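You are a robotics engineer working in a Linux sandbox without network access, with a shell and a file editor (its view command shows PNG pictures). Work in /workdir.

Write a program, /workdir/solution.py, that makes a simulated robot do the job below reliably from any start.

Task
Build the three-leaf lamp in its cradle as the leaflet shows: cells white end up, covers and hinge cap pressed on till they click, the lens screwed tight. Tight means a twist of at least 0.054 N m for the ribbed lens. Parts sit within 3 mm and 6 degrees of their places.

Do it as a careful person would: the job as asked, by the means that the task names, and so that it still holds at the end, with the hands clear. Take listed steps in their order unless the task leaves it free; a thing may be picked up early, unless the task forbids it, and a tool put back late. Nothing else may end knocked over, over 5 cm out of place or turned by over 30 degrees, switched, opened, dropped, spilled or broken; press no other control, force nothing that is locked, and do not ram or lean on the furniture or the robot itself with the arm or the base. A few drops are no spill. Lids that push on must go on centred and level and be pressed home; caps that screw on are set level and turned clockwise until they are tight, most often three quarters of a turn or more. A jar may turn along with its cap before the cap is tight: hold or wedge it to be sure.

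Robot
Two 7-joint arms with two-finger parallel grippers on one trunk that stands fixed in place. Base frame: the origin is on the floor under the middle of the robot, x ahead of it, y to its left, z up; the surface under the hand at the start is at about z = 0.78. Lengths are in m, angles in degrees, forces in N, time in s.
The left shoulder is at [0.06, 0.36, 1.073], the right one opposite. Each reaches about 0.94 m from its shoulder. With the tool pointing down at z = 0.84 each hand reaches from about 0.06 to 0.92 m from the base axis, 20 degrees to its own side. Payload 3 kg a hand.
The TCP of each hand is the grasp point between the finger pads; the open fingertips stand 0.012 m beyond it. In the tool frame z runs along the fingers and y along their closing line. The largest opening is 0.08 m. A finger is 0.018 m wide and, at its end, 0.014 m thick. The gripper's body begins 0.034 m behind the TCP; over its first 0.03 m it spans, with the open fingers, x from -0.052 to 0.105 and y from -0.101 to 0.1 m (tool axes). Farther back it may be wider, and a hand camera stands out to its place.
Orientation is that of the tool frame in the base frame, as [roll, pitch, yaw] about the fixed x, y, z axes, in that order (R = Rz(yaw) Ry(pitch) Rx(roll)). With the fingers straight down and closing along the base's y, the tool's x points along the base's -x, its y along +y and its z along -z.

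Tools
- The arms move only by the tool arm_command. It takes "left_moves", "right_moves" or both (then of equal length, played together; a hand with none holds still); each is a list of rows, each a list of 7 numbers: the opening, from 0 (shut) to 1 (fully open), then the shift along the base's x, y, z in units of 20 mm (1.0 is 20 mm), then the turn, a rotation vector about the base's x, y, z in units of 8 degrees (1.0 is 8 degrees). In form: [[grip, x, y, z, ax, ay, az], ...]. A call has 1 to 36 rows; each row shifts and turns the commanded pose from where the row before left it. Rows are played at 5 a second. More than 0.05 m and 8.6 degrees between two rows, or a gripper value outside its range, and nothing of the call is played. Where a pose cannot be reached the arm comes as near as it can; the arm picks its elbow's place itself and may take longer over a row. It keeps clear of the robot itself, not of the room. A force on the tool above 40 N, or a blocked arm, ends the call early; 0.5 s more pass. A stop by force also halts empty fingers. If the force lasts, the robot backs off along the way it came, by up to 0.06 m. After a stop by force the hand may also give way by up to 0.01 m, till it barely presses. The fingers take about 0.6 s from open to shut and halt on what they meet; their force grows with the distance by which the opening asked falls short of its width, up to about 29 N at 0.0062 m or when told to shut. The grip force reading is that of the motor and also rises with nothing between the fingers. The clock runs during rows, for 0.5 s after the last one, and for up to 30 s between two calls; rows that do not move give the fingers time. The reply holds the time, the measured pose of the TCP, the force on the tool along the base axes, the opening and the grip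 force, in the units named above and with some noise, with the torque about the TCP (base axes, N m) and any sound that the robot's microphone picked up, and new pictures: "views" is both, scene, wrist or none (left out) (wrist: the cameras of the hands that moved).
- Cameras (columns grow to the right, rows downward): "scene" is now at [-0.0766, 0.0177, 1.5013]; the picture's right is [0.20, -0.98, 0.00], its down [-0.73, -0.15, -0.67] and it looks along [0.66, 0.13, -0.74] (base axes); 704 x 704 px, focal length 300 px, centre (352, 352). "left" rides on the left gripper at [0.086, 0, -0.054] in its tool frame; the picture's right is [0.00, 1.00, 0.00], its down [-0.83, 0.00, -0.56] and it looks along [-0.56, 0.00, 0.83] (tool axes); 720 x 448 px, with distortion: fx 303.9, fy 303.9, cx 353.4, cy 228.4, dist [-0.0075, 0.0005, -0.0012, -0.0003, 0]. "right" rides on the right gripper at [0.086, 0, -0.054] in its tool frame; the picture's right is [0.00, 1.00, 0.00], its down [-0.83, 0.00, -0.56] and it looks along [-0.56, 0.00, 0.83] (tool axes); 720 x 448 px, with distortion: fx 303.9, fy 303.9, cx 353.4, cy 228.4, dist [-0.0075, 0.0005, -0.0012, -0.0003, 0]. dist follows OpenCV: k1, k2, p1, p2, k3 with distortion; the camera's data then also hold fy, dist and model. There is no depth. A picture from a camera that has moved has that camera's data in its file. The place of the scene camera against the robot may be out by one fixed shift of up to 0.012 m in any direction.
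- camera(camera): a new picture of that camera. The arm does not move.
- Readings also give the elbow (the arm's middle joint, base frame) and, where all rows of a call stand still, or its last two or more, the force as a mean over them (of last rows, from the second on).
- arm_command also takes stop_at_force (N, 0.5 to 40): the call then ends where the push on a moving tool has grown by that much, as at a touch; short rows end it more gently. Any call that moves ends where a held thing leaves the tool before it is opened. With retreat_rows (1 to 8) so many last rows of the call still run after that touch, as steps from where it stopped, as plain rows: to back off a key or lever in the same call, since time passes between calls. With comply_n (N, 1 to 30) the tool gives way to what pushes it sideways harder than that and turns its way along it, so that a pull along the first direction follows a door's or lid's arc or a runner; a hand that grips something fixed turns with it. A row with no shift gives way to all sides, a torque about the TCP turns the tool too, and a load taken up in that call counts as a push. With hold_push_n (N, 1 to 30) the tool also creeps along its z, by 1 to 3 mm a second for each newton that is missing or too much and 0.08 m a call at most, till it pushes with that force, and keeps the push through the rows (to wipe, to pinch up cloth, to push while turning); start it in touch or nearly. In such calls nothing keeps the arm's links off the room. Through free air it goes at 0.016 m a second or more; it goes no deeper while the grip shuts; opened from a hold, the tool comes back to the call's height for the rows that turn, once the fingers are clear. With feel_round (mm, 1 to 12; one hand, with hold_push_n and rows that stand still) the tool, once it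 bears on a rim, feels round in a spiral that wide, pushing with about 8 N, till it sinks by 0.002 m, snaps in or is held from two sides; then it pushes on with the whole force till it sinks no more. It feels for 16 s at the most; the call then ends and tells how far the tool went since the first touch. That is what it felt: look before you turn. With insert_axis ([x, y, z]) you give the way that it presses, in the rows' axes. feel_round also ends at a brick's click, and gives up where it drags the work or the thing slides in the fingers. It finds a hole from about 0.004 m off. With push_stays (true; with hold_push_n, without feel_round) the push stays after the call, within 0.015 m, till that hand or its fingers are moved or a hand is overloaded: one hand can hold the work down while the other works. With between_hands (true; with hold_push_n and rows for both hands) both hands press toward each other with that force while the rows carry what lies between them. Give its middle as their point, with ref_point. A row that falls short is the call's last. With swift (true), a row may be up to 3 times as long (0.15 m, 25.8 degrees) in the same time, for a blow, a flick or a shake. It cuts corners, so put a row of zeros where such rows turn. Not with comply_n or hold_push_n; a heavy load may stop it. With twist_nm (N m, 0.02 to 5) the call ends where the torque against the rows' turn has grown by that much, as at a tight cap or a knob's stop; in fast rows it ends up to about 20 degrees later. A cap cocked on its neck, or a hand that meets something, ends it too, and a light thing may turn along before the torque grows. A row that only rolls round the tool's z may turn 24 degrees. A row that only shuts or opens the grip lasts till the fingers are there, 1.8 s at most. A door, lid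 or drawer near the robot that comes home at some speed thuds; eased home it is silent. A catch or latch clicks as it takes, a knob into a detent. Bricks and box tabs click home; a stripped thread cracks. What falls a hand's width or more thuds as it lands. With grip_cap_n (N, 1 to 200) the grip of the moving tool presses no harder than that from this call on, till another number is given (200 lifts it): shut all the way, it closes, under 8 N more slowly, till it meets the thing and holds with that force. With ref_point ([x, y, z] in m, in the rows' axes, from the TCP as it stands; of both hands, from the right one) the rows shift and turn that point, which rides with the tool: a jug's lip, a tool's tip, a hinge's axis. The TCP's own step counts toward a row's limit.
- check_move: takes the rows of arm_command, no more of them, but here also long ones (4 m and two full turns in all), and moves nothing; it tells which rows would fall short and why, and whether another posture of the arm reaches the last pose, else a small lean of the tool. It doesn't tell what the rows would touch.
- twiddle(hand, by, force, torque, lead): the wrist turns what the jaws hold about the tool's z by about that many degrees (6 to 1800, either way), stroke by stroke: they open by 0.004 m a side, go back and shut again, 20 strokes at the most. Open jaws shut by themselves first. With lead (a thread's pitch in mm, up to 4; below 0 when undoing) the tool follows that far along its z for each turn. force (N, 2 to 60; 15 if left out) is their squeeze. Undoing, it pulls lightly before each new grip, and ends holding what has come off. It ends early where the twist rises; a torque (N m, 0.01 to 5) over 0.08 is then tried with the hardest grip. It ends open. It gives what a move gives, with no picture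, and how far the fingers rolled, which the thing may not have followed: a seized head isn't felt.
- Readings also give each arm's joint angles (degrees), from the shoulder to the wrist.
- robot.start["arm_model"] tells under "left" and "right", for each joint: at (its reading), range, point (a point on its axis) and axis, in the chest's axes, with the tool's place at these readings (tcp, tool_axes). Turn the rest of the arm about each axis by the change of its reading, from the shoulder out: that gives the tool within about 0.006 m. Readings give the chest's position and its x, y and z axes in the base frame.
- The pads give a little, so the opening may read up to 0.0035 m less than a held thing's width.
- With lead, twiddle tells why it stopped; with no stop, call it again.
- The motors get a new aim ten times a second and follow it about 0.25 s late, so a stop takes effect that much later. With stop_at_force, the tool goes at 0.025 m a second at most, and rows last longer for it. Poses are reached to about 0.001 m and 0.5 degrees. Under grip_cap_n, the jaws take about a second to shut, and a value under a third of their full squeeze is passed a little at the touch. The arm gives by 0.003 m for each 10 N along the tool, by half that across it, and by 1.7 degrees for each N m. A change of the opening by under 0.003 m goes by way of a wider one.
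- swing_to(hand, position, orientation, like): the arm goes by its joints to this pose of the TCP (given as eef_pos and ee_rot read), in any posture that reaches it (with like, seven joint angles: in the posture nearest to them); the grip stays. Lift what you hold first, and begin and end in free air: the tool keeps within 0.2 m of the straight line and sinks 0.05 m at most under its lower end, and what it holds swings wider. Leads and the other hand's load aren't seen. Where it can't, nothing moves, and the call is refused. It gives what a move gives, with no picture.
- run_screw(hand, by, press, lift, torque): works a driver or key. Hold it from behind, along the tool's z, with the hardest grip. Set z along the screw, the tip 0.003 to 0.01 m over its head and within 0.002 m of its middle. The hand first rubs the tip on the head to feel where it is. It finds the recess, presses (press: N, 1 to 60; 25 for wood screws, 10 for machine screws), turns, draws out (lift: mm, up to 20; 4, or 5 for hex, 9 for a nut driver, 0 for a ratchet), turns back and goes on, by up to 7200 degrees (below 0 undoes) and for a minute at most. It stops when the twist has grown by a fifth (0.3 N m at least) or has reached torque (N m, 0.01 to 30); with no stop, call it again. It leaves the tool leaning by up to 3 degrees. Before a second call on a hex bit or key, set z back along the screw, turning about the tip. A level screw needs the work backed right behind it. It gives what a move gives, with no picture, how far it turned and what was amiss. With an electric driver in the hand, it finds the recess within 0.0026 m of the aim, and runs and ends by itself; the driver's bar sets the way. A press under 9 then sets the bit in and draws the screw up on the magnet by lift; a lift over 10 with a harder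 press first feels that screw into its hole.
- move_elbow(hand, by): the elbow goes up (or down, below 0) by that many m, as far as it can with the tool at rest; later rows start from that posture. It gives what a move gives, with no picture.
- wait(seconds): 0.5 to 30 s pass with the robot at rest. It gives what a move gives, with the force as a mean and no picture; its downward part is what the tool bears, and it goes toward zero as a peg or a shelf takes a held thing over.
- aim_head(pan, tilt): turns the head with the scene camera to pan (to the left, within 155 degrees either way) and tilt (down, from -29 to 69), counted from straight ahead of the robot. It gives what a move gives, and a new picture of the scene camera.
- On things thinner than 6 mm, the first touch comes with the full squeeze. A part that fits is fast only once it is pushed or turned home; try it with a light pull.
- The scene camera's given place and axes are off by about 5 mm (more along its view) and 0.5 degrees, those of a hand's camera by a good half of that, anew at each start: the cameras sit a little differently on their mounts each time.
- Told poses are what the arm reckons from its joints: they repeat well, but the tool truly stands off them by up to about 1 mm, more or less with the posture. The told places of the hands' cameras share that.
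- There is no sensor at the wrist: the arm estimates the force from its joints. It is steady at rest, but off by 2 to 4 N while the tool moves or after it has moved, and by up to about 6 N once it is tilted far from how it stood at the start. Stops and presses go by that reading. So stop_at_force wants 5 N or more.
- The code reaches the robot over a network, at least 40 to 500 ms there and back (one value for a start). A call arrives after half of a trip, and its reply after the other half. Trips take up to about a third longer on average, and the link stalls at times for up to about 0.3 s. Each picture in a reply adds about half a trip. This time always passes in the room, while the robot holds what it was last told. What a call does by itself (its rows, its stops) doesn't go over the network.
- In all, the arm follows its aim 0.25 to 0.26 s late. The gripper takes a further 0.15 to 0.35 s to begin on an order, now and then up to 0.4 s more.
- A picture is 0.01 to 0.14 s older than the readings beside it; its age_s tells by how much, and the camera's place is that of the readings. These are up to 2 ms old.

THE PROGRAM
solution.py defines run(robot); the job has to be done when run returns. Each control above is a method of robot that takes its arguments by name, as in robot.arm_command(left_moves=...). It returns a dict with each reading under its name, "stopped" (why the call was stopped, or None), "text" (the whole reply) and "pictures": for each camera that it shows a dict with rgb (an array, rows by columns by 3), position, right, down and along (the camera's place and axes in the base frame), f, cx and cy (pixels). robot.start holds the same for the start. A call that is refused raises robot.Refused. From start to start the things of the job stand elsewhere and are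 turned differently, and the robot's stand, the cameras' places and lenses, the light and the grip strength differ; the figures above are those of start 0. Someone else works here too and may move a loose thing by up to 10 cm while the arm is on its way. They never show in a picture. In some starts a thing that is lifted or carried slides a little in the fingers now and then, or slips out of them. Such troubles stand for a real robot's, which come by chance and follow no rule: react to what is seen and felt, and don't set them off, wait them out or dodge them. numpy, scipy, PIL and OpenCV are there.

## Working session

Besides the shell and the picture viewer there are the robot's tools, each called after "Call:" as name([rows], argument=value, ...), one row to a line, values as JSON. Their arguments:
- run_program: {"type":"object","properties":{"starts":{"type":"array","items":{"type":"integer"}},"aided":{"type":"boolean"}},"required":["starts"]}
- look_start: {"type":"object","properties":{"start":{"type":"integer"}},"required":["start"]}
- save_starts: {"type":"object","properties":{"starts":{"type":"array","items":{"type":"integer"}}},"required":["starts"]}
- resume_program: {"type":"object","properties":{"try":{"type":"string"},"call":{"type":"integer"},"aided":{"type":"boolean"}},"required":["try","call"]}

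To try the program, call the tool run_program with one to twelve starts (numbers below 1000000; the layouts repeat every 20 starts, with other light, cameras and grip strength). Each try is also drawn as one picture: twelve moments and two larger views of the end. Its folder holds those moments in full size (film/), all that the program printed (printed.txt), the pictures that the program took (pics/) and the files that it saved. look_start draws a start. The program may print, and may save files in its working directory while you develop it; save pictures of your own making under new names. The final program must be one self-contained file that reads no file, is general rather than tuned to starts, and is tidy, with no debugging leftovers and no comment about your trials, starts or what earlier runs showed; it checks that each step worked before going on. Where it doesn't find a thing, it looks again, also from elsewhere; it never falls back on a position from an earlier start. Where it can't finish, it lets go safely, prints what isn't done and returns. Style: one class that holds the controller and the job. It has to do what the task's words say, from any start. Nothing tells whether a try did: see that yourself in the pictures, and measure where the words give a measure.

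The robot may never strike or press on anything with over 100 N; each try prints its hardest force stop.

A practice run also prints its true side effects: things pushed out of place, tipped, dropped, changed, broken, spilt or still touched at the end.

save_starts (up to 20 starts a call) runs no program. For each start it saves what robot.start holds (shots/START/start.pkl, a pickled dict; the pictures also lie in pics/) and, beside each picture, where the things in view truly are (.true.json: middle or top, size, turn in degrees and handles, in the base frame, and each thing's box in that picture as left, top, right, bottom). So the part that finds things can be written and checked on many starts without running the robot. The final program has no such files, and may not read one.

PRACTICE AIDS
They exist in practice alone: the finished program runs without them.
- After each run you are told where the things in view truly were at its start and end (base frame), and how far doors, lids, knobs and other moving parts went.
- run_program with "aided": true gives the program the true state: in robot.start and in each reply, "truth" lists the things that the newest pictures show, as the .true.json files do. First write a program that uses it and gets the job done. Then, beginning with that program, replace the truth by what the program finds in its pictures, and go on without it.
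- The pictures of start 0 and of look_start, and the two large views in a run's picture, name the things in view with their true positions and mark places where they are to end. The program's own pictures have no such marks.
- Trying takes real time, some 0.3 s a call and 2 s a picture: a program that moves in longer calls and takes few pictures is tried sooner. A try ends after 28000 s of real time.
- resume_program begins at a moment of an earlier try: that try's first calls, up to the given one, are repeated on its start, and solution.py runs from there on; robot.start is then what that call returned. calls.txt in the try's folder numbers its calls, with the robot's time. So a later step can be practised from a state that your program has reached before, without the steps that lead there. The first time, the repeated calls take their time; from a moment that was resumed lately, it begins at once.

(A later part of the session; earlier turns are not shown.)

```bash
cd /workdir; cat src/e_plan.py
```

```text
# ---------------------------------------------------------------- planning

SIDE = {"left": 1, "right": -1}
OTHER = {"left": "right", "right": "left"}
ROUND = range(0, 360, 15)
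NO_WAY = Record(cost=np.inf)

# For each part: the turns about its axis that leave it the same, how far it goes into its seat, the heights from
# which it may be let go, how far beyond its seat the hand aims and how far short it may stop, and the force it may use.
FITTING = {
    "hub": Record(turns=(0, 120, 240), entry=26, drops=(0, 6, 12, 16), beyond=1, slack=4, force=8),
    "cell": Record(turns=ROUND, entry=36, drops=(10, 14, 18, 22), beyond=0, slack=5, force=7),
    "leaf": Record(turns=(0,), entry=7, drops=(0,), beyond=2, slack=2.5, force=6),
    "strip": Record(turns=(0, 180), entry=10, drops=(0, 9.6), beyond=3, slack=2, force=6),
    "cover": Record(turns=(0, 180), entry=4, drops=(0,), beyond=8, slack=1.2, force=16),
    "cap": Record(turns=ROUND, entry=14, drops=(0,), beyond=12, slack=1.2, force=24),
    "lens": Record(turns=ROUND, entry=4, drops=(0,), beyond=3, slack=2, force=6)}
SNAPS = ("cover", "cap")

# The hub and the leaves have some play in the cradle: how much, about which point, and what rides on them.
PLAY = {"hub": Record(spread=(0.3, 0.3, 0.15, 1.2, 1.2, 1.5), pivot=(0, 0, 13), riders=("cap", "lens")),
        "leaf": Record(spread=(0.7, 0.6, 0.2, 0.4, 0.3, 0.8), pivot=(0, 0, 0), riders=("strip", "cover"))}


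def spaced(low, high, step):
    return range(low, high + 1, step)


def grips(width, yaws, pitches, points, axes=np.eye(4), twists=((0, 0, 0),)):
    """Tool poses in a part's frame that shut on that width. points are x, z, how far the TCP stays back, and a cost.

    With a twist (turns about x and z, and a step aside) the tool comes askew, and the shutting fingers bring the part in line.
    Grips of one family differ only in their twist or, on a round part, in their yaw.
    """
    found = []
    for pitch, flip, (x, z, back, cost) in product(pitches, (0, 180), points):
        family, tool = object(), turn("y", pitch) @ turn("z", flip) @ DOWN @ shift(z=-back)
        for about_x, about_z, aside in twists:
            twist = turn("x", about_x) @ turn("z", about_z) @ shift(y=aside)
            skew, roll = np.arcsin(abs((inv(tool) @ twist @ tool)[1, [0, 2]]))
            span = (width + 18 * np.sin(skew)) / np.cos(skew) + 2 * abs(aside)
            for yaw in yaws:
                at = axes @ turn("z", yaw) @ shift(x, 0, z)
                found.append(Record(
                    pose=at @ tool, take=at @ twist @ tool, width=width, span=span,
                    family=(family, 0 if yaws is ROUND else yaw), plain=not (about_x or about_z or aside),
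                    cost=cost + min(abs(pitch), 90) / 40 + 5 * skew + 14 * roll + abs(aside) / 8))
    return found


def plate_grips(z):
    """Across a leaf or a cover: from above or below, also askew, and by its two faces."""
    def places(reach, step, *backs):
        return [(x, z, back, abs(x) / 25 + cost) for x in spaced(-reach, reach, step) for back, cost in backs]

    return (grips(40, [0], [*spaced(-50, 50, 10), -90, 90, *spaced(140, 220, 20)], places(35, 7, (8, 0), (11, 0.8), (13.5, 1.8)))
            + grips(40, [0], (-20, 0, 20, 180), places(21, 14, (9, 1), (11.5, 1.8)),
                    twists=list(product((-12, -6, 0, 6, 12), (-40, -28, -15, 0, 15, 28, 40), [0])))
            + grips(13, [0], (0, 180), [(x, y, 4, 2) for x in (-20, 20) for y in (-13, 13)], shift(z=6.5) @ turn("x", 90)))


GRIPS = {
    "hub": grips(56, (0, 120, 240), spaced(-40, 40, 10), [(4.5, 56, 0, 0), (4.5, 58, 5, 0.4), (4.5, 68, 0, 0.8)])
    + grips(25.8, spaced(0, 330, 30), spaced(60, 180, 15), [(0, 16, 2, 1)]),
    "cell": grips(14, ROUND, spaced(0, 180, 10), [(0, 41, 3, 0), (0, 41, 6, 0.5), (0, 39, 9, 1), (0, 30, 9, 1.3),
                                                  (0, 20, 8, 1.5), (0, 10, 5, 1.2), (0, 10, 8, 1.5)])
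    + grips(14, (-15, 0, 15), spaced(50, 100, 10), [(0, z, back, 1 + back / 10) for z in (33, 25) for back in (7, 9.5)],
            twists=list(product((-20, -10, 0, 10, 20), [0], (-26, -13, 0, 13, 26)))),
    "leaf": plate_grips(6.5),
    "cover": plate_grips(9),
    "strip": grips(8, [90], [0], [(0, 3.8, 10, 0)]) + grips(12, [0], [0], [(0, 3.8, 10, 0.5)])
    + grips(30, [0], spaced(160, 200, 10), [(x, 0.8, back, 1 + abs(x) / 25 + cost) for x in spaced(-24, 24, 12)
                                            for back, cost in ((7, 0), (9, 0.5))]),
    "cap": grips(53.8, ROUND, (0, 10), [(0, 10, 10, 0), (0, 10, 13, 0.8)]) + grips(53.8, ROUND, (75, 90), [(0, 13.5, 9, 2)]),
    "lens": grips(51, ROUND, (0, 10, 20, 30, 70, 90, 110, 160, 180), [(0, 9, 7.5, 0), (0, 9, 12, 0.8)])}


def misfit(item, seat):
    """How far any point of the part lies aside of where it belongs, and how far any stands proud."""
    offset = inv(seat) @ item.pose
    if FITTING[item.kind].turns is ROUND:
        offset = offset @ turn("z", -heading(offset[:3, 0]))
    moves = carry(offset, item.form.corners) - item.form.corners
    return norm(moves[:, :2], axis=1).max(), moves[:, 2].max()


def yaw_of(pose):
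    """How far a tool pose is turned about itself, taking it as a lean from pointing down and such a turn."""
    return np.degrees(np.arctan2(-pose[1, 0] - pose[0, 1], pose[1, 1] - pose[0, 0]))


def easy_yaw(hand, pose):
    """The yaw at which the last joint is in the middle of its range."""
    return heading(pose[:2, 3] - (60, 360 * SIDE[hand])) - 45 * SIDE[hand]


def strain(hand, pose):
    """A cost for a tool pose: infinite where the arm won't reach it."""
    wrist = pose[:3, 3] - 207 * pose[:3, 2] - (60, 360 * SIDE[hand], 1073)
    along = wrist @ pose[:3, 2]
    stretch = np.hypot(along, np.sqrt(wrist @ wrist - along ** 2) - 88)
    twist = abs(wrap(yaw_of(pose) - easy_yaw(hand, pose)))
    lean = np.degrees(np.arccos(min(max(-pose[2, 2], -1), 1)))
    if stretch > 714 or twist > 152 or lean > 100:
        return np.inf
    return lean / 40 + (twist / 150) ** 2 * 0.6 + max(stretch - 670, 0) / 40


def between(hand, start, yaw, goal, count=None):
    """Poses from start (whose yaw, not wrapped, is given) to goal, a row apart, and the last one's yaw."""
    lean, goal_lean = (rotvec(facing(-pose[:3, 2])) for pose in (start, goal))
    middle = yaw if abs(wrap(yaw_of(goal) - yaw)) < 10 else easy_yaw(hand, goal)
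    goal_yaw = middle + wrap(yaw_of(goal) - middle)
    way = goal[:3, 3] - start[:3, 3]
    count = count or int(max(norm(way) / 40, (norm(goal_lean - lean) + abs(goal_yaw - yaw)) / 8.2)) + 1
    return [shift(*(start[:3, 3] + share * way)) @ spin(lean + share * (goal_lean - lean))
            @ turn("z", yaw + share * (goal_yaw - yaw)) @ DOWN for share in np.arange(1, count + 1) / count], goal_yaw


def hand_things(pose, opening):
    return [thing("fingers", finger_form(round(opening)), pose), thing("body", FORMS["body"], pose)]


def hand_room(pose, opening, things, enough=6.0):
    """How far the hand stays from the things; its body is given a wider berth than its fingers."""
    things = [item for item in things if item.form.radius + 300 > norm(centre(item) - pose[:3, 3])]
    room = clearance(carry(pose, finger_form(round(opening)).skin), things, enough)
    return room if room < 0 else min(room, clearance(carry(pose, FORMS["body"].skin), things, enough + 3) - 3)


def least_room(poses, things):
    """The least room that the hand has at these poses and openings, as a cost."""
    least = np.inf
    for pose, opening in poses:
        least = min(least, hand_room(pose, opening, things))
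        if least <= 1:
            return np.inf
    return 1.5 / least - 0.25


def clears_part(kind, grip):
    """Whether the open hand can come to that grip without touching the part itself."""
    return hand_room(grip.take, grip.span + 6, [thing(kind, FORMS[kind], np.eye(4))]) > -0.3


def approach(pose, grip, things):
    """The cost of the room that the hand has as it comes to the grip at that pose, and its best opening."""
    options = [(np.inf, 0)]
    for gap, cost in ((7, 0), (3.5, 0.6)):
        opening = min(grip.span + 2 * gap, 80)
        if cost < min(options)[0]:
            way = [(pose, opening), (pose, grip.span), (pose @ shift(z=-18), opening), (pose @ shift(z=-40), opening)]
            options.append((cost + least_room(way, things), opening))
    return min(options)


def cheapest(options, extra):
    """The options, cheapest first, once each has been given its extra cost; works out no more of those than it must."""
    done = []
    for option in sorted((option for option in options if option.cost < np.inf), key=lambda option: option.cost):
        while done and done[0].cost <= option.cost:
            yield done.pop(0)
        option.cost += extra(option)
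        if option.cost < np.inf:
            done = sorted(done + [option], key=lambda other: other.cost)
    yield from done


def by_family(function):
    """Remembers what a function of a hand and a grip gave for each family of grips."""
    memory = {}

    def remembered(hand, grip):
        if (hand, grip.family) not in memory:
            memory[hand, grip.family] = function(hand, grip)
        return memory[hand, grip.family]

    return remembered


def placements(places, things, hand, grip):
    """The ways to bring a part, so held, to one of the places and let go of it there, the best first."""
    options = [Record(place=place, pose=place.pose @ grip.pose, cost=place.cost) for place in places]
    for option in options:
        option.cost += strain(hand, option.pose) if option.pose[2, 2] < -0.3 else np.inf
    return cheapest(options, lambda option: least_room([(option.pose @ shift(z=-back), grip.width + 7) for back in (0, 25)], things))


def best_placement(places, things, hand, grip):
    return next(placements(places, things, hand, grip), NO_WAY)


def seat_places(kind, seat):
    fitting = FITTING[kind]
    return [Record(pose=shift(z=drop) @ seat @ turn("z", angle), turn=turn("z", angle), drop=drop, cost=2 * drop / fitting.entry)
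            for angle in fitting.turns for drop in fitting.drops]


def free_spots(kind, board, things):
    """Points on the board with room for a part, the nearest to the cradle first."""
    spots = [carry(board, (x, y * side, 0)) for y in (130, 200, 270, 335) for x in (20, -45, 85) for side in (1, -1)]
    return [spot for spot in spots if clearance((spot + 5 * UP)[None], standing(things), 99) > FORMS[kind].radius + 12]


def upright_places(kind, board, things):
    """Where a part can be put by, the right way up."""
    spots = [carry(board, (82, 208, 1))] if kind == "hub" else free_spots(kind, board, things)
    return [Record(pose=shift(*spot) @ turn("z", yaw), cost=index / 10) for index, spot in enumerate(spots) for yaw in range(0, 360, 30)]


def loose_places(item, board, things):
    """Where a held part can be put by as it hangs from a hand that points down."""
    lowest = min(carry(DOWN @ item.pose, item.form.corners)[:, 2].min(), -14)
    return [Record(pose=shift(*(spot - lowest * UP)) @ turn("z", yaw) @ DOWN @ item.pose, cost=6)
            for spot in free_spots(item.kind, board, things) for yaw in (-90, 0, 90)]


def handovers(kind, onward, things, giver, first):
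    """The ways for the other hand to take over a part that the giver holds by the first grip, the best first."""
    taker, giving = OTHER[giver], hand_things(first.pose, first.width + 7)

    def extra(option):
        second = option.grip
        cost = onward(taker, second).cost
        if cost == np.inf or min(hand_room(second.pose @ shift(z=-back), second.width + 14, giving) for back in (0, 30)) < 4:
            return np.inf
        tools = {giver: first.pose, taker: second.pose}
        level = turn("x", -90) @ inv(facing(tools["right"][:3, 2] - tools["left"][:3, 2]))
        meetings = [Record(pose=shift(400, 0, z) @ turn("z", yaw) @ turn("y", roll) @ level, cost=(z - 970) / 200)
                    for z in (970, 1050) for yaw in (-20, 0, 20) for roll in range(0, 360, 30)]
        for meeting in meetings:
            meeting.cost += sum(strain(hand, meeting.pose @ tool) for hand, tool in tools.items()) / 2
        meeting = next(cheapest(meetings, lambda one: least_room([(one.pose @ tool, 80) for tool in tools.values()], things)), NO_WAY)
        if meeting is not NO_WAY:
            option.pose, option.taking = meeting.pose @ first.pose, meeting.pose @ second.pose
        return cost + meeting.cost if clears_part(kind, second) else np.inf

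    seconds = [Record(grip=grip, cost=grip.cost) for grip in GRIPS[kind]
               if grip.plain and grip.pose[2, 2] < -0.6 and grip.pose[:3, 2] @ first.pose[:3, 2] < 0.4]
    return cheapest(sorted(seconds, key=lambda option: option.cost)[:60], extra)


def picks(part, hands, things, onward):
    """The ways to pick the part up, the best first. onward(hand, grip) gives the best way on from there."""
    def extra(option):
        cost, option.opening = approach(option.pose, option.grip, things)
        if cost == np.inf or not clears_part(part.kind, option.grip):
            return np.inf
        option.onward = onward(option.hand, option.grip)
        return cost + option.onward.cost

    if FITTING[part.kind].turns is ROUND:
        part.pose = part.pose @ turn("z", heading(part.pose[2, :2]))
    options = [Record(hand=hand, grip=grip, pose=part.pose @ grip.take, cost=grip.cost + cost)
               for hand, cost in hands.items() for grip in GRIPS[part.kind] if part.pose[2, :3] @ grip.take[:3, 2] < -0.4]
    for option in options:
        option.cost += strain(option.hand, option.pose)
    return cheapest(options, extra)
```

```bash
cd /workdir; cat src/f_job.py
```

```text
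# ---------------------------------------------------------------- the job

class Setback(Exception):
    """Something did not work out; the job looks again and tries anew."""


class LampBuilder:
    """Drives the two arms and keeps track of where everything is."""

    def __init__(self, robot):
        self.robot, self.reply = robot, robot.start
        self.bias = {hand: np.zeros(3) for hand in SIDE}
        self.aim = {hand: self.tool(hand) for hand in SIDE}
        self.opening = dict.fromkeys(SIDE, 80.0)
        self.gain = dict.fromkeys(SIDE, np.ones(3))
        self.mount = dict.fromkeys(SIDE, shift(86, 0, -54) @ turn("z", 90) @ turn("x", -34.23))
        self.held = {}
        self.cradle = None
        self.station, self.loose, self.built, self.play = [], [], {}, {}
        self.last_seen = {}
        self.placing = None

    # ------------------------------------------------------------ moving

    def tool(self, hand):
        pose = shift(*(1000 * np.array(self.reply[hand + "_eef_pos"]) + self.bias[hand]))
        pose[:3, :3] = Rotation.from_euler("xyz", self.reply[hand + "_ee_rot"], degrees=True).as_matrix()
        return pose

    def width(self, hand):
        return 1000 * self.reply[hand + "_width"]

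    def world(self, *without):
        return [item for item in [*self.station, *self.built.values(), *self.loose] if all(item is not one for one in without)]

    def in_hand(self, hand, tool):
        return [thing(item.kind, item.form, tool @ item.pose) for holder, item in self.held.items() if holder == hand]

    def path(self, hand, corners, count=None):
        """The poses of the rows that lead from the present aim through the corners, with a halt at each."""
        joints, poses = self.reply[hand + "_joint angles"], [self.aim[hand]]
        yaw = SIDE[hand] * (joints[6] - joints[0] - joints[2])
        yaw += wrap(yaw_of(poses[0]) - yaw)
        for corner in corners:
            steps, yaw = between(hand, poses[-1], yaw, corner, count)
            poses += steps + steps[-1:] * (not count)
        return poses

    def rows(self, hand, poses):
        return [[self.opening[hand] / 80, *((b[:3, 3] - a[:3, 3]) / 20).tolist(), *(rotvec(b @ inv(a)) / 8).tolist()]
                for a, b in zip(poses, poses[1:])]

    def reaches(self, hand, corners):
        rows = self.rows(hand, self.path(hand, corners, 36 // len(corners)))
        return "fall short" not in self.robot.check_move(**{hand + "_moves": rows})["text"]

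    def move(self, hand, *corners, force=None, again=True):
        """Moves in straight lines; with a force, only till it touches. Tells whether it got there."""
        rows = self.rows(hand, self.path(hand, corners))
        options = {"stop_at_force": force} if force else {}
        for first in range(0, len(rows), 36):
            self.reply = self.robot.arm_command(**{hand + "_moves": rows[first:first + 36]}, **options)
            if self.reply["stopped"]:
                break
        goal, tool, stopped = corners[-1], self.tool(hand), self.reply["stopped"]
        if stopped:
            way = unit(goal[:3, 3] - self.aim[hand][:3, 3])
            goal = shift(*(way * (way @ (tool[:3, 3] - goal[:3, 3])))) @ goal
        miss = inv(goal) @ tool
        astray = norm(rotvec(miss)) > 2.5 or norm(miss[:3, 3]) > 3
        if not astray:
            self.aim[hand] = goal @ shift(*(0.25 * miss[:3, 3])) @ spin(0.25 * rotvec(miss))
        else:
            pressing = not stopped and norm(self.reply[hand + "_ft_force"]) > 7
            self.aim[hand] = goal if pressing else tool
        self.check_hold(hand)
        if force or not (stopped or astray):
            return not (stopped or astray)
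        if again and not stopped:
            return self.move(hand, goal, again=False)
        raise Setback(f"the {hand} hand did not get where it was sent ({stopped})")

    def ease(self, hand, *corners):
        """Moves slowly where nothing should be met."""
        if not self.move(hand, *corners, force=9):
            raise Setback(f"the {hand} hand met something on its way")

    def check_hold(self, hand):
        item = self.held.get(hand)
        if item and self.width(hand) < max(item.width - 6, 2):
            self.last_seen[item.kind] = self.tool(hand)[:3, 3]
            del self.held[hand]
            raise Setback(f"the {item.kind} slipped out of the fingers")

    def grip(self, hand, opening):
        self.opening[hand] = min(float(opening), 80.0)
        self.reply = self.robot.arm_command(**{hand + "_moves": self.rows(hand, [self.aim[hand]] * 2)})

    def travel(self, hand, goal):
        """Goes up, across and down to the goal, no higher than it takes to pass over everything."""
        start = self.aim[hand]
        things = self.world() + hand_things(self.aim[OTHER[hand]], 80)
        opening = max(self.opening[hand], self.width(hand))

        def free(pose):
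            loads = (carry(item.pose, item.form.skin) for item in self.in_hand(hand, pose))
            return min(hand_room(pose, opening, things, 20), *(clearance(load, things, 20) for load in loads), 20) > 17

        for height in max(start[2, 3], goal[2, 3]) + np.arange(0, 260, 20):
            corners = [placed(pose, (*pose[:2, 3], height)) for pose in (start, goal)]
            if all(free(pose) for pose in self.path(hand, corners) if pose[2, 3] > height - 0.01):
                break
        self.move(hand, *[corner for corner, pose in zip(corners, (start, goal)) if height > pose[2, 3] + 1], goal)

    def park(self, hand):
        goal = shift(400, 520 * SIDE[hand], 1130) @ DOWN
        if norm(self.aim[hand][:3, 3] - goal[:3, 3]) > 20:
            self.travel(hand, goal)

    def hands_for(self, point):
        """The hands that may work at the point, each with a cost."""
        return {hand: norm(point[:2] - (60, 360 * side)) / 300 + 0.3 * (self.aim[hand][2, 3] > 1100)
                for hand, side in SIDE.items() if side * point[1] > -200}

    # ------------------------------------------------------------ looking

    def view(self, hand, picture, tool):
        view = make_view(picture, tool @ self.mount[hand], self.gain[hand])
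        view.tool, view.picture, view.hand = tool, picture, hand
        view.fingers = hand_things(tool, self.width(hand))[:1] + hand_things(self.tool(OTHER[hand]), self.width(OTHER[hand]))
        return view

    def look(self, hand):
        return self.view(hand, self.robot.camera(camera=hand)["pictures"][hand], self.tool(hand))

    def look_from(self, hand, pose):
        self.opening[hand] = 80.0
        self.travel(hand, pose)
        return self.look(hand)

    def find_station(self):
        """Finds the board with the cradle, and calibrates both hand cameras on the way."""
        views = []
        for x, y in ((470, 220), (600, 260), (470, 520), (330, 260)):
            views += [self.look_from(hand, shift(x, y * side, 1130) @ DOWN) for hand, side in SIDE.items()]
            board = find_board(views)
            rivals = [fit([thing(kind, FORMS[kind], board @ turn("z", yaw) @ shift(x=-24)) for kind in ("cradle", "board")],
                          views, [], (8, 8, 4, 0.2, 0.2, 1.5)) for yaw in (0, 180)]
            best = max(rivals, key=lambda result: result.support)
            if best.support > 0.25:
                break
        else:
            raise Setback("the cradle is nowhere to be seen")
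        self.set_station(best.items[0].pose)
        survey = []
        for hand in ("right", "left"):
            survey += self.calibrate(hand, [view for view in views if view.hand == hand])
        leaflet = thing("leaflet", FORMS["leaflet"], self.cradle.pose @ shift(172, 20, -8))
        self.station += fit([leaflet], survey, self.station, (12, 40, 0.3, 0.05, 0.05, 2)).items
        self.scan(survey, list(COUNT))

    def set_station(self, pose):
        pose = shift(*pose[:3, 3]) @ turn("z", heading(pose[:3, 0]))
        self.station = [thing(kind, FORMS[kind], pose) for kind in ("cradle", "board", "holders", "bench", "rails", "surroundings")]
        self.cradle = self.station[0]

    def calibrate(self, hand, earlier):
        """Works out the camera's colour cast and mount from the finger pads and the level cradle.

        Gives two views of that hand's half of the bench.
        """
        side, origin = SIDE[hand], self.cradle.pose
        self.park(OTHER[hand])
        poses = [origin @ shift(-30, side * y, 272) @ DOWN for y in (360, 140)]
        poses += [shift(*origin[:3, 3]) @ turn("z", -side * yaw) @ shift(-45, 0, 180) @ DOWN for yaw in (0, 60, 120)]
        shots = [self.look_from(hand, pose) for pose in poses]
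        self.gain[hand] = board_gain(shots[:2], origin)
        views = [self.view(hand, shot.picture, shot.tool) for shot in shots + earlier]

        def fit_pads(spread):
            own = [Record(**{**vars(view), "eye": self.mount[hand], "fingers": []}) for view in views]
            self.set_mount(hand, views, inv(fit([thing("pads", FORMS["pads"], np.eye(4))], own, [], spread).motion))

        fit_pads((3, 3, 4, 0.02, 0.02, 0.02))
        cradle = fit([self.cradle], views[2:5], [], (5, 5, 3, 0.5, 0.5, 1)).items[0]
        self.set_station(cradle.pose)
        tilts = [rotvec(inv(view.tool) @ inv(fit([self.cradle], [view], [], (2, 2, 2, 0.5, 0.5, 0.5)).motion) @ view.tool)
                 for view in views[2:5]]
        self.set_mount(hand, views, spin(np.median(tilts, axis=0) * (1, 1, 0)))
        fit_pads((0.7, 0.7, 0.7, 0.01, 0.01, 0.5))
        self.set_station(fit([self.cradle], views[2:5], [], (1.5, 1.5, 1.5, 0.01, 0.01, 0.5)).items[0].pose)
        return views[:2]

    def set_mount(self, hand, views, correction):
        self.mount[hand] = correction @ self.mount[hand]
        for view in views:
            view.eye = view.tool @ self.mount[hand]

    def on_bench(self, point):
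        x, y, _ = carry(inv(self.cradle.pose), point)
        return -132 < x < 320 and -570 < y < 700

    def levels(self, view, pixel):
        """The heights on which a part that shows at this pixel may lie: the bench, the board or the cradle."""
        top, levels = self.cradle.pose[2, 3], []
        point = at_height(view, pixel, top + 10)
        x, y, _ = carry(inv(self.cradle.pose), point)
        if self.on_bench(point):
            levels.append(top if -110 < x < 160 and abs(y) < 395 else top - 8)
        if self.built and norm(at_height(view, pixel, top + 85)[:2] - self.cradle.pose[:2, 3]) < 135:
            levels.append(top + 78)
        return levels

    def scan(self, views, wanted):
        """Brings the loose parts up to date with the views, and looks for more of the wanted kinds."""
        wanted = set(wanted)
        for item in list(self.loose):
            if all(in_frame(view, project(view, centre(item)), 30) for view in views):
                others = self.world(item)
                signs = [evidence(view, COLOURS[item.form.main], others) for view in views]
                fresh = judged(item, views, signs, others, views[0].eye[:3, 3], item.flat)
                if item.kind in wanted or fresh.merit < item.merit - 0.2:
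                    fresh = best_variant(fresh, views, signs, others, views[0].eye[:3, 3])
                if fresh.merit > 0.55:
                    item.pose, item.merit, item.flat = fresh.pose, fresh.merit, fresh.flat
                elif fresh.shown > 0.5:
                    self.loose = [other for other in self.loose if other is not item]
                    self.last_seen[item.kind] = centre(item)
                    wanted.add(item.kind)
        missing = [kind for kind in COUNT if (kind, COUNT[kind] - 1) not in self.built]
        for colour in sorted({FORMS[kind].main for kind in wanted}, key=lambda colour: COLOURS[colour] == "white"):
            kinds = [kind for kind in missing if FORMS[kind].main == colour]
            found = find_parts(views, COLOURS[colour], kinds, self.world(), self.levels)
            self.loose += [item for item in found if self.on_bench(centre(item))]
        kept = []
        for item in sorted(self.loose, key=lambda item: -item.merit):
            rivals = kept + [other for other in self.built.values() if other.kind == item.kind]
            if all(max(overlap(item, other), overlap(other, item)) < 0.15 for other in rivals):
                kept.append(item)
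        self.loose = kept

    def look_around(self, point, kind, yaw=0):
        """Scans the place from two sides, near by, and gives the two views."""
        hands = self.hands_for(point)
        hand = min(hands, key=hands.get)
        self.park(OTHER[hand])
        views = []
        for side in (1, -1):
            pose = shift(*point[:2], max(point[2] + 125, 930)) @ turn("z", yaw) @ shift(-35, 45 * side * SIDE[hand]) @ DOWN
            while strain(hand, pose) == np.inf or hand_room(pose, 80, self.world(), 25) < 20:
                pose = shift(*(15 * unit((300, 200 * SIDE[hand], 1100) - pose[:3, 3]))) @ pose
            views.append(self.look_from(hand, pose))
        self.scan(views, [kind])
        return views

    def locate(self, kind, seat):
        """A loose part of that kind, just seen from near by, with the views that show it."""
        spots = [carry(self.cradle.pose, (x, y, 0)) for x in (-40, 160) for y in (-440, -220, 0, 220, 440)]
        spots.sort(key=lambda spot: norm(spot - self.last_seen.get(kind, seat[:3, 3])))
        spots = [(spot, yaw) for yaw in (0, -60) for spot in spots]
        if kind in self.last_seen:
            spots.insert(0, (self.last_seen[kind] * (1, 1, 0), 0))
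        for _ in range(30):
            parts = [item for item in self.loose if item.kind == kind]
            if parts:
                part = max(parts, key=lambda item: item.merit - 0.3 * item.refusals + (norm(item.pose[:3, 3] - seat[:3, 3]) < 50))
                point = centre(part)
                views = self.look_around(point, kind)
                near = [item for item in self.loose if item.kind == kind and norm(centre(item) - point) < 30 and item.merit > 0.55]
                if near:
                    return max(near, key=lambda item: item.merit), views
                self.loose = [item for item in self.loose if item is not part]
            elif spots:
                spot, yaw = spots.pop(0)
                self.look_around(spot, kind, yaw)
        raise Setback(f"no {kind} is to be found")

    def register(self, hand, others=()):
        """Takes a view, corrects the hand's place by where the cradle shows in it, and follows the lamp's play."""
        view = self.look(hand)
        others = [*others, *self.in_hand(hand, view.tool)]
        result = fit([self.cradle], [view], self.world(self.cradle) + others, (0.5, 0.5, 0.5, 0.005, 0.005, 0.005))
        if result.support > 0.3:
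            correction = view.tool[:3, 3] - carry(result.motion, view.tool[:3, 3])
            self.bias[hand] = self.bias[hand] + correction
            self.aim[hand], view.eye, view.tool = (shift(*correction) @ pose for pose in (self.aim[hand], view.eye, view.tool))
< truncated lines 289-301 >
....built.items():
            item.pose = self.seat(*key) @ self.play.get(key, np.eye(4))

    def measure_held(self, hand, view):
        """Updates how the part sits in the fingers, and gives its pose."""
        item = self.in_hand(hand, view.tool)[0]
        rivals = [fit([item], [view], self.world(), spread, view.tool, view.tool[:3, 3])
                  for spread in ((1.2, 0.6, 1.2, 3, 2.4, 2), (4, 0.6, 4, 6, 8, 3), (10, 0.6, 10, 3, 20, 2))]
        result = max(rivals, key=lambda rival: rival.support + 0.5 * rival.detail + 0.08 * (rival is rivals[0]))
        if result.support < 0.25:
            raise Setback(f"the {item.kind} does not show in the fingers as it should")
        self.held[hand].pose = inv(view.tool) @ result.items[0].pose
        return result.items[0].pose

    # ------------------------------------------------------------ handling parts

    def seat(self, kind, index):
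        """Where the part belongs, going by how the parts before it truly sit."""
        cradle, arm = self.cradle.pose, turn("z", 120 * index)
        if kind == "hub":
            return cradle @ shift(z=8.6)
        hub = self.built["hub", 0].pose
        if kind == "cell":
            return hub @ arm @ turn("z", 60) @ shift(14.5, 0, 36)
        if kind == "leaf":
            pin, fence = carry(inv(cradle) @ hub @ arm, (34.1, 0, 68.5)), carry(arm, (114, 0, 0))
            return cradle @ shift(*pin[:2], 69.2) @ turn("z", heading(pin - fence)) @ shift(x=-50.8)
        base, z = {"strip": (("leaf", index), 3), "cover": (("leaf", index), 9), "cap": (("hub", 0), 73), "lens": (("cap", 0), 23.5)}[kind]
        return self.built[base].pose @ shift(z=z)

    def seating(self, kind, seat, things):
        """A function that gives the best way for a hand with a grip to seat the part."""
        return by_family(partial(best_placement, seat_places(kind, seat), things))

    def plan(self, part, seat):
        """The best way to pick the part up that the arm can follow, and the route that it then takes."""
        things = self.world(part)
        seating = self.seating(part.kind, seat, things)
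        routes = {"direct": seating,
                  "aside": by_family(partial(best_placement, upright_places(part.kind, self.cradle.pose, self.world()), things)),
                  "over": by_family(lambda *hold: next(handovers(part.kind, seating, things, *hold), NO_WAY))}
        for route, onward in routes.items():
            for plan in islice(picks(part, self.hands_for(centre(part)), things, onward), 15):
                self.park(OTHER[plan.hand])
                corners = [shift(z=up) @ pose for pose, ups in ((plan.pose, (60, 0, 120)), (plan.onward.pose, (60, 0))) for up in ups]
                if self.reaches(plan.hand, corners):
                    return plan, route
        part.refusals += 1
        raise Setback(f"no hand can take the {part.kind} to its place")

    def grasp(self, hand, part, grip, views, beyond=0):
        """From just in front of the part: makes sure that it is still there, and shuts the fingers on it."""
        view, others = self.look(hand), self.world(part)
        freedom = np.array((1.5, 1.5, 0.2, 0.15, 0.15, 2) if part.flat else (1.5, 1.5, 1.5, 2, 2, 2))
        check = fit(fit([part], [view] + views, others, freedom).items, [view], others, freedom / 4)
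        if check.support < 0.35:
            raise Setback(f"the {part.kind} is not where it was")
        part.pose = check.items[0].pose
        goal = part.pose @ grip.take
        self.move(hand, goal @ shift(z=-30))
        self.move(hand, goal @ shift(z=beyond), force=6 if beyond else 8)
        if norm(self.tool(hand)[:3, 3] - goal[:3, 3]) > 3.5:
            raise Setback(f"the fingers met something on their way to the {part.kind}")
        self.grip(hand, 0)
        if not -4 < self.width(hand) - grip.width < 2:
            raise Setback(f"the fingers did not shut on the {part.kind} as they should")
        self.loose = [item for item in self.loose if item is not part]
        self.held[hand] = thing(part.kind, part.form, inv(grip.pose))
        self.held[hand].width = grip.width

    def hold(self, hand):
        """The grip that the hand now has on its part."""
        return Record(pose=inv(self.held[hand].pose), width=self.held[hand].width)

    def let_go(self, hand):
        """Opens the fingers a little and draws back; gives the part as it was left."""
        item = self.in_hand(hand, self.tool(hand))[0]
        self.grip(hand, self.held.pop(hand).width + 7)
        self.move(hand, self.aim[hand] @ shift(z=-30))
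        return item

    def choose(self, hand, places):
        """The best of the places to which the hand can bring its part."""
        for way in islice(placements(places, self.world(), hand, self.hold(hand)), 12):
            if self.reaches(hand, [shift(z=60) @ way.pose, way.pose]):
                return way.place
        raise Setback(f"the {hand} hand finds no way to put the {self.held[hand].kind} down")

    def set_down(self, hand):
        """Puts the held part by on a free spot, the right way up if it can."""
        item, board = self.held[hand], self.cradle.pose
        place = self.choose(hand, upright_places(item.kind, board, self.world()) + loose_places(item, board, self.world()))
        self.travel(hand, shift(z=45) @ place.pose @ inv(item.pose))
        with suppress(Setback):
            self.measure_held(hand, self.look(hand))
        self.move(hand, shift(z=30) @ place.pose @ inv(item.pose))
        self.move(hand, shift(z=-3) @ place.pose @ inv(item.pose), force=6)
        self.loose.append(self.let_go(hand))

    def hand_over(self, giver, seat):
        """Passes the held part to the other hand, in a grip with which that one can seat it."""
        kind, taker, things = self.held[giver].kind, OTHER[giver], self.world()
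        self.measure_held(giver, self.look(giver))
        for way in islice(handovers(kind, self.seating(kind, seat, things), things, giver, self.hold(giver)), 12):
            if self.reaches(giver, [way.pose]) and self.reaches(taker, [way.taking @ shift(z=-110), way.taking]):
                break
        else:
            raise Setback(f"the hands find no way to pass the {kind} on")
        self.travel(giver, way.pose)
        part = thing(kind, FORMS[kind], self.measure_held(giver, self.look(giver)))
        self.opening[taker] = min(way.grip.width + 14, 80)
        self.travel(taker, part.pose @ way.grip.pose @ shift(z=-110))
        self.move(taker, part.pose @ way.grip.pose @ shift(z=-45))
        self.grasp(taker, part, way.grip, [])
        self.let_go(giver)
        self.move(giver, self.aim[giver] @ shift(z=-80))
        self.park(giver)
        return taker

    def fetch(self, kind, seat):
        """Gets a part into a hand that can seat it, and gives that hand."""
        for _ in range(3):
            part, views = self.locate(kind, seat)
            plan, route = self.plan(part, seat)
            self.opening[plan.hand] = plan.opening
            self.travel(plan.hand, plan.pose @ shift(z=-45))
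            by_its_tab = kind == "strip" and part.pose[2, 2] > 0
            self.grasp(plan.hand, part, plan.grip, views, 2 * by_its_tab)
            self.move(plan.hand, shift(z=40) @ self.aim[plan.hand])
            if route != "aside":
                return plan.hand if route == "direct" else self.hand_over(plan.hand, seat)
            self.set_down(plan.hand)
        raise Setback(f"no good grip on the {kind} is to be had")

    def insert(self, hand, key):
        """Brings the held part over its seat by sight and lowers it in by feel."""
        kind, fitting = key[0], FITTING[key[0]]

        def goal(height, nudge=(0, 0)):
            return self.seat(*key) @ shift(*nudge, height) @ place.turn @ inv(self.held[hand].pose)

        for _ in range(3):
            place = self.choose(hand, seat_places(kind, self.seat(*key)))
            self.travel(hand, goal(fitting.entry + 28))
            self.measure_held(hand, self.register(hand))
            if hand_room(goal(place.drop), self.held[hand].width + 7, self.world()) > 0:
                break
        self.placing = Record(hand=hand, turn=place.turn, snapped=False, expected=self.seat(*key) @ place.turn)
        for nudge in ((0, 0), (0, 0), (0.8, 0), (-0.8, 0), (0, 0.8), (0, -0.8)):
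            self.ease(hand, goal(fitting.entry + 12, nudge), goal(fitting.entry + 5, nudge))
            self.measure_held(hand, self.register(hand))
            self.ease(hand, goal(fitting.entry + 3, nudge))
            self.move(hand, goal(place.drop or -fitting.beyond, nudge), force=fitting.force)
            if kind in SNAPS and self.clicked():
                self.placing.snapped = True
                return
            pose = self.measure_held(hand, self.register(hand))
            proud = misfit(thing(kind, FORMS[kind], pose), self.seat(*key) @ place.turn)[1]
            if proud < place.drop + fitting.slack:
                return
            self.move(hand, shift(z=fitting.entry + 12 - min(proud, fitting.entry)) @ self.aim[hand])
        raise Setback(f"the {kind} does not go into its place")

    def clicked(self):
        return any(sound in str(self.reply.get("heard", "")) for sound in ("snap", "click"))

    def press(self, hand, item, force):
        """Presses on the middle of the part with the shut fingers. Tells whether it snapped home."""
        top = placed(self.aim[hand], carry(item.pose, (0, 0, item.form.high[2] + 12)))
        top = placed(turn("z", yaw_of(top)) @ DOWN, top[:3, 3])
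        self.opening[hand] = 0.0
        self.travel(hand, shift(z=25) @ top)
        self.move(hand, shift(z=-6 - force / 2) @ top, force=force)
        snapped = self.clicked()
        self.move(hand, shift(z=25) @ top)
        return snapped

    def inspect(self, key, yaws):
        """Looks at the seat from above with the hand at these yaws, and gives the part as it shows there."""
        kind, hand, views = key[0], self.placing.hand, []
        self.opening[hand] = 80.0
        for yaw in yaws:
            seat = self.seat(*key) @ self.placing.turn
            self.travel(hand, placed(turn("z", yaw) @ DOWN, carry(seat, (0, 0, FORMS[kind].high[2] + 60))))
            views.append(self.register(hand, [thing(kind, FORMS[kind], seat)]))
        seat = self.seat(*key) @ self.placing.turn
        rivals = [fit([thing(kind, FORMS[kind], pose)], views, self.world(), spread)
                  for pose, spread in ((seat, (0.7, 0.7, 0.4, 0.7, 0.7, 1.2)), (self.placing.expected, (2, 2, 3, 4, 4, 3)),
                                       (shift(z=5) @ seat, (2, 2, 4, 8, 8, 4)))]
        result = max(rivals, key=lambda rival: rival.support + 0.5 * rival.detail + 0.08 * (rival is rivals[0]))
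        item = result.items[0]
        item.merit = result.support
        return item

    def confirm(self, key):
        """Checks that the part sits in its seat, and presses it home if it stands proud."""
        kind, placing = key[0], self.placing
        easy = easy_yaw(placing.hand, self.seat(*key))
        for attempt in range(4):
            item = self.inspect(key, (easy + 50, easy - 50) if attempt else (yaw_of(self.aim[placing.hand]),))
            aside, proud = misfit(item, self.seat(*key) @ placing.turn)
            in_line = item.merit > 0.3 and aside < 3
            if in_line and proud < 2 and (placing.snapped or kind not in SNAPS):
                self.placing = None
                self.built[key] = item
                self.play[key] = inv(self.seat(*key)) @ item.pose @ inv(placing.turn) if kind in PLAY else np.eye(4)
                self.arrange()
                return
            if in_line and kind in ("hub", "cell", *SNAPS):
                placing.snapped = self.press(placing.hand, item, 30 if kind in SNAPS else 10) or proud < 1
            elif attempt:
                break
        self.placing, self.last_seen[kind] = None, centre(item)
        self.loose += [item] * (item.merit > 0.4)
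        raise Setback(f"the {kind} does not sit right")

    def install(self, kind, index):
        """Fetches a part, seats it and checks it."""
        if self.held or not self.placing:
            hand = next(iter(self.held), None) or self.fetch(kind, self.seat(kind, index))
            self.insert(hand, (kind, index))
            self.placing.expected = self.let_go(hand).pose
        self.confirm((kind, index))

    def screw_lens(self):
        """Turns the lens down on its thread till it is tight."""
        cap = self.built["cap", 0].pose
        hands = self.hands_for(cap[:3, 3])
        hand = min(hands, key=hands.get)
        self.park(OTHER[hand])
        goal = placed(turn("z", easy_yaw(hand, cap)) @ DOWN, carry(cap, (0, 0, 40)))
        self.opening[hand] = 66.0
        self.travel(hand, shift(z=45) @ goal)
        self.register(hand)
        self.ease(hand, placed(goal, carry(self.built["cap", 0].pose, (0, 0, 40))))
        for _ in range(4):
            self.reply = self.robot.twiddle(hand=hand, by=600, force=15, torque=0.11, lead=2.0)
            self.aim[hand] = self.tool(hand)
            if "twist" in str(self.reply["stopped"]):
                break
        else:
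            raise Setback("the lens does not get tight")
        self.move(hand, shift(z=40) @ self.aim[hand])

    def recover(self):
        """After a setback: lifts the hands clear, and puts by what they still hold."""
        for hand in SIDE:
            if hand not in self.held and (self.aim[hand][2, 3] < 960 or self.held):
                self.grip(hand, self.width(hand) + 7)
                self.move(hand, self.aim[hand] @ shift(z=-35))
        for hand in list(self.held):
            self.placing = None
            self.park(OTHER[hand])
            self.move(hand, shift(z=25) @ self.aim[hand])
            self.set_down(hand)

    def persist(self, step, *arguments):
        """Does a step, over again after each setback. Tells whether it was done."""
        for _ in range(7):
            try:
                step(*arguments)
                return True
            except (Setback, self.robot.Refused) as setback:
                print("setback:", setback)
            for _ in range(3):
                with suppress(Setback, self.robot.Refused):
                    self.recover()
                    break
        return False

    def build(self):
        steps = [("finding the cradle", self.find_station)]
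        steps += [(f"{kind} {index + 1} of {count}", self.install, kind, index) for kind, count in COUNT.items() for index in range(count)]
        steps += [("screwing the lens tight", self.screw_lens)]
        while steps and self.persist(*steps[0][1:]):
            steps.pop(0)
        for hand in SIDE:
            self.persist(self.park, hand)
        print("not done: " + ", ".join(step[0] for step in steps) if steps else "the lamp is built")


def run(robot):
    LampBuilder(robot).build()
```

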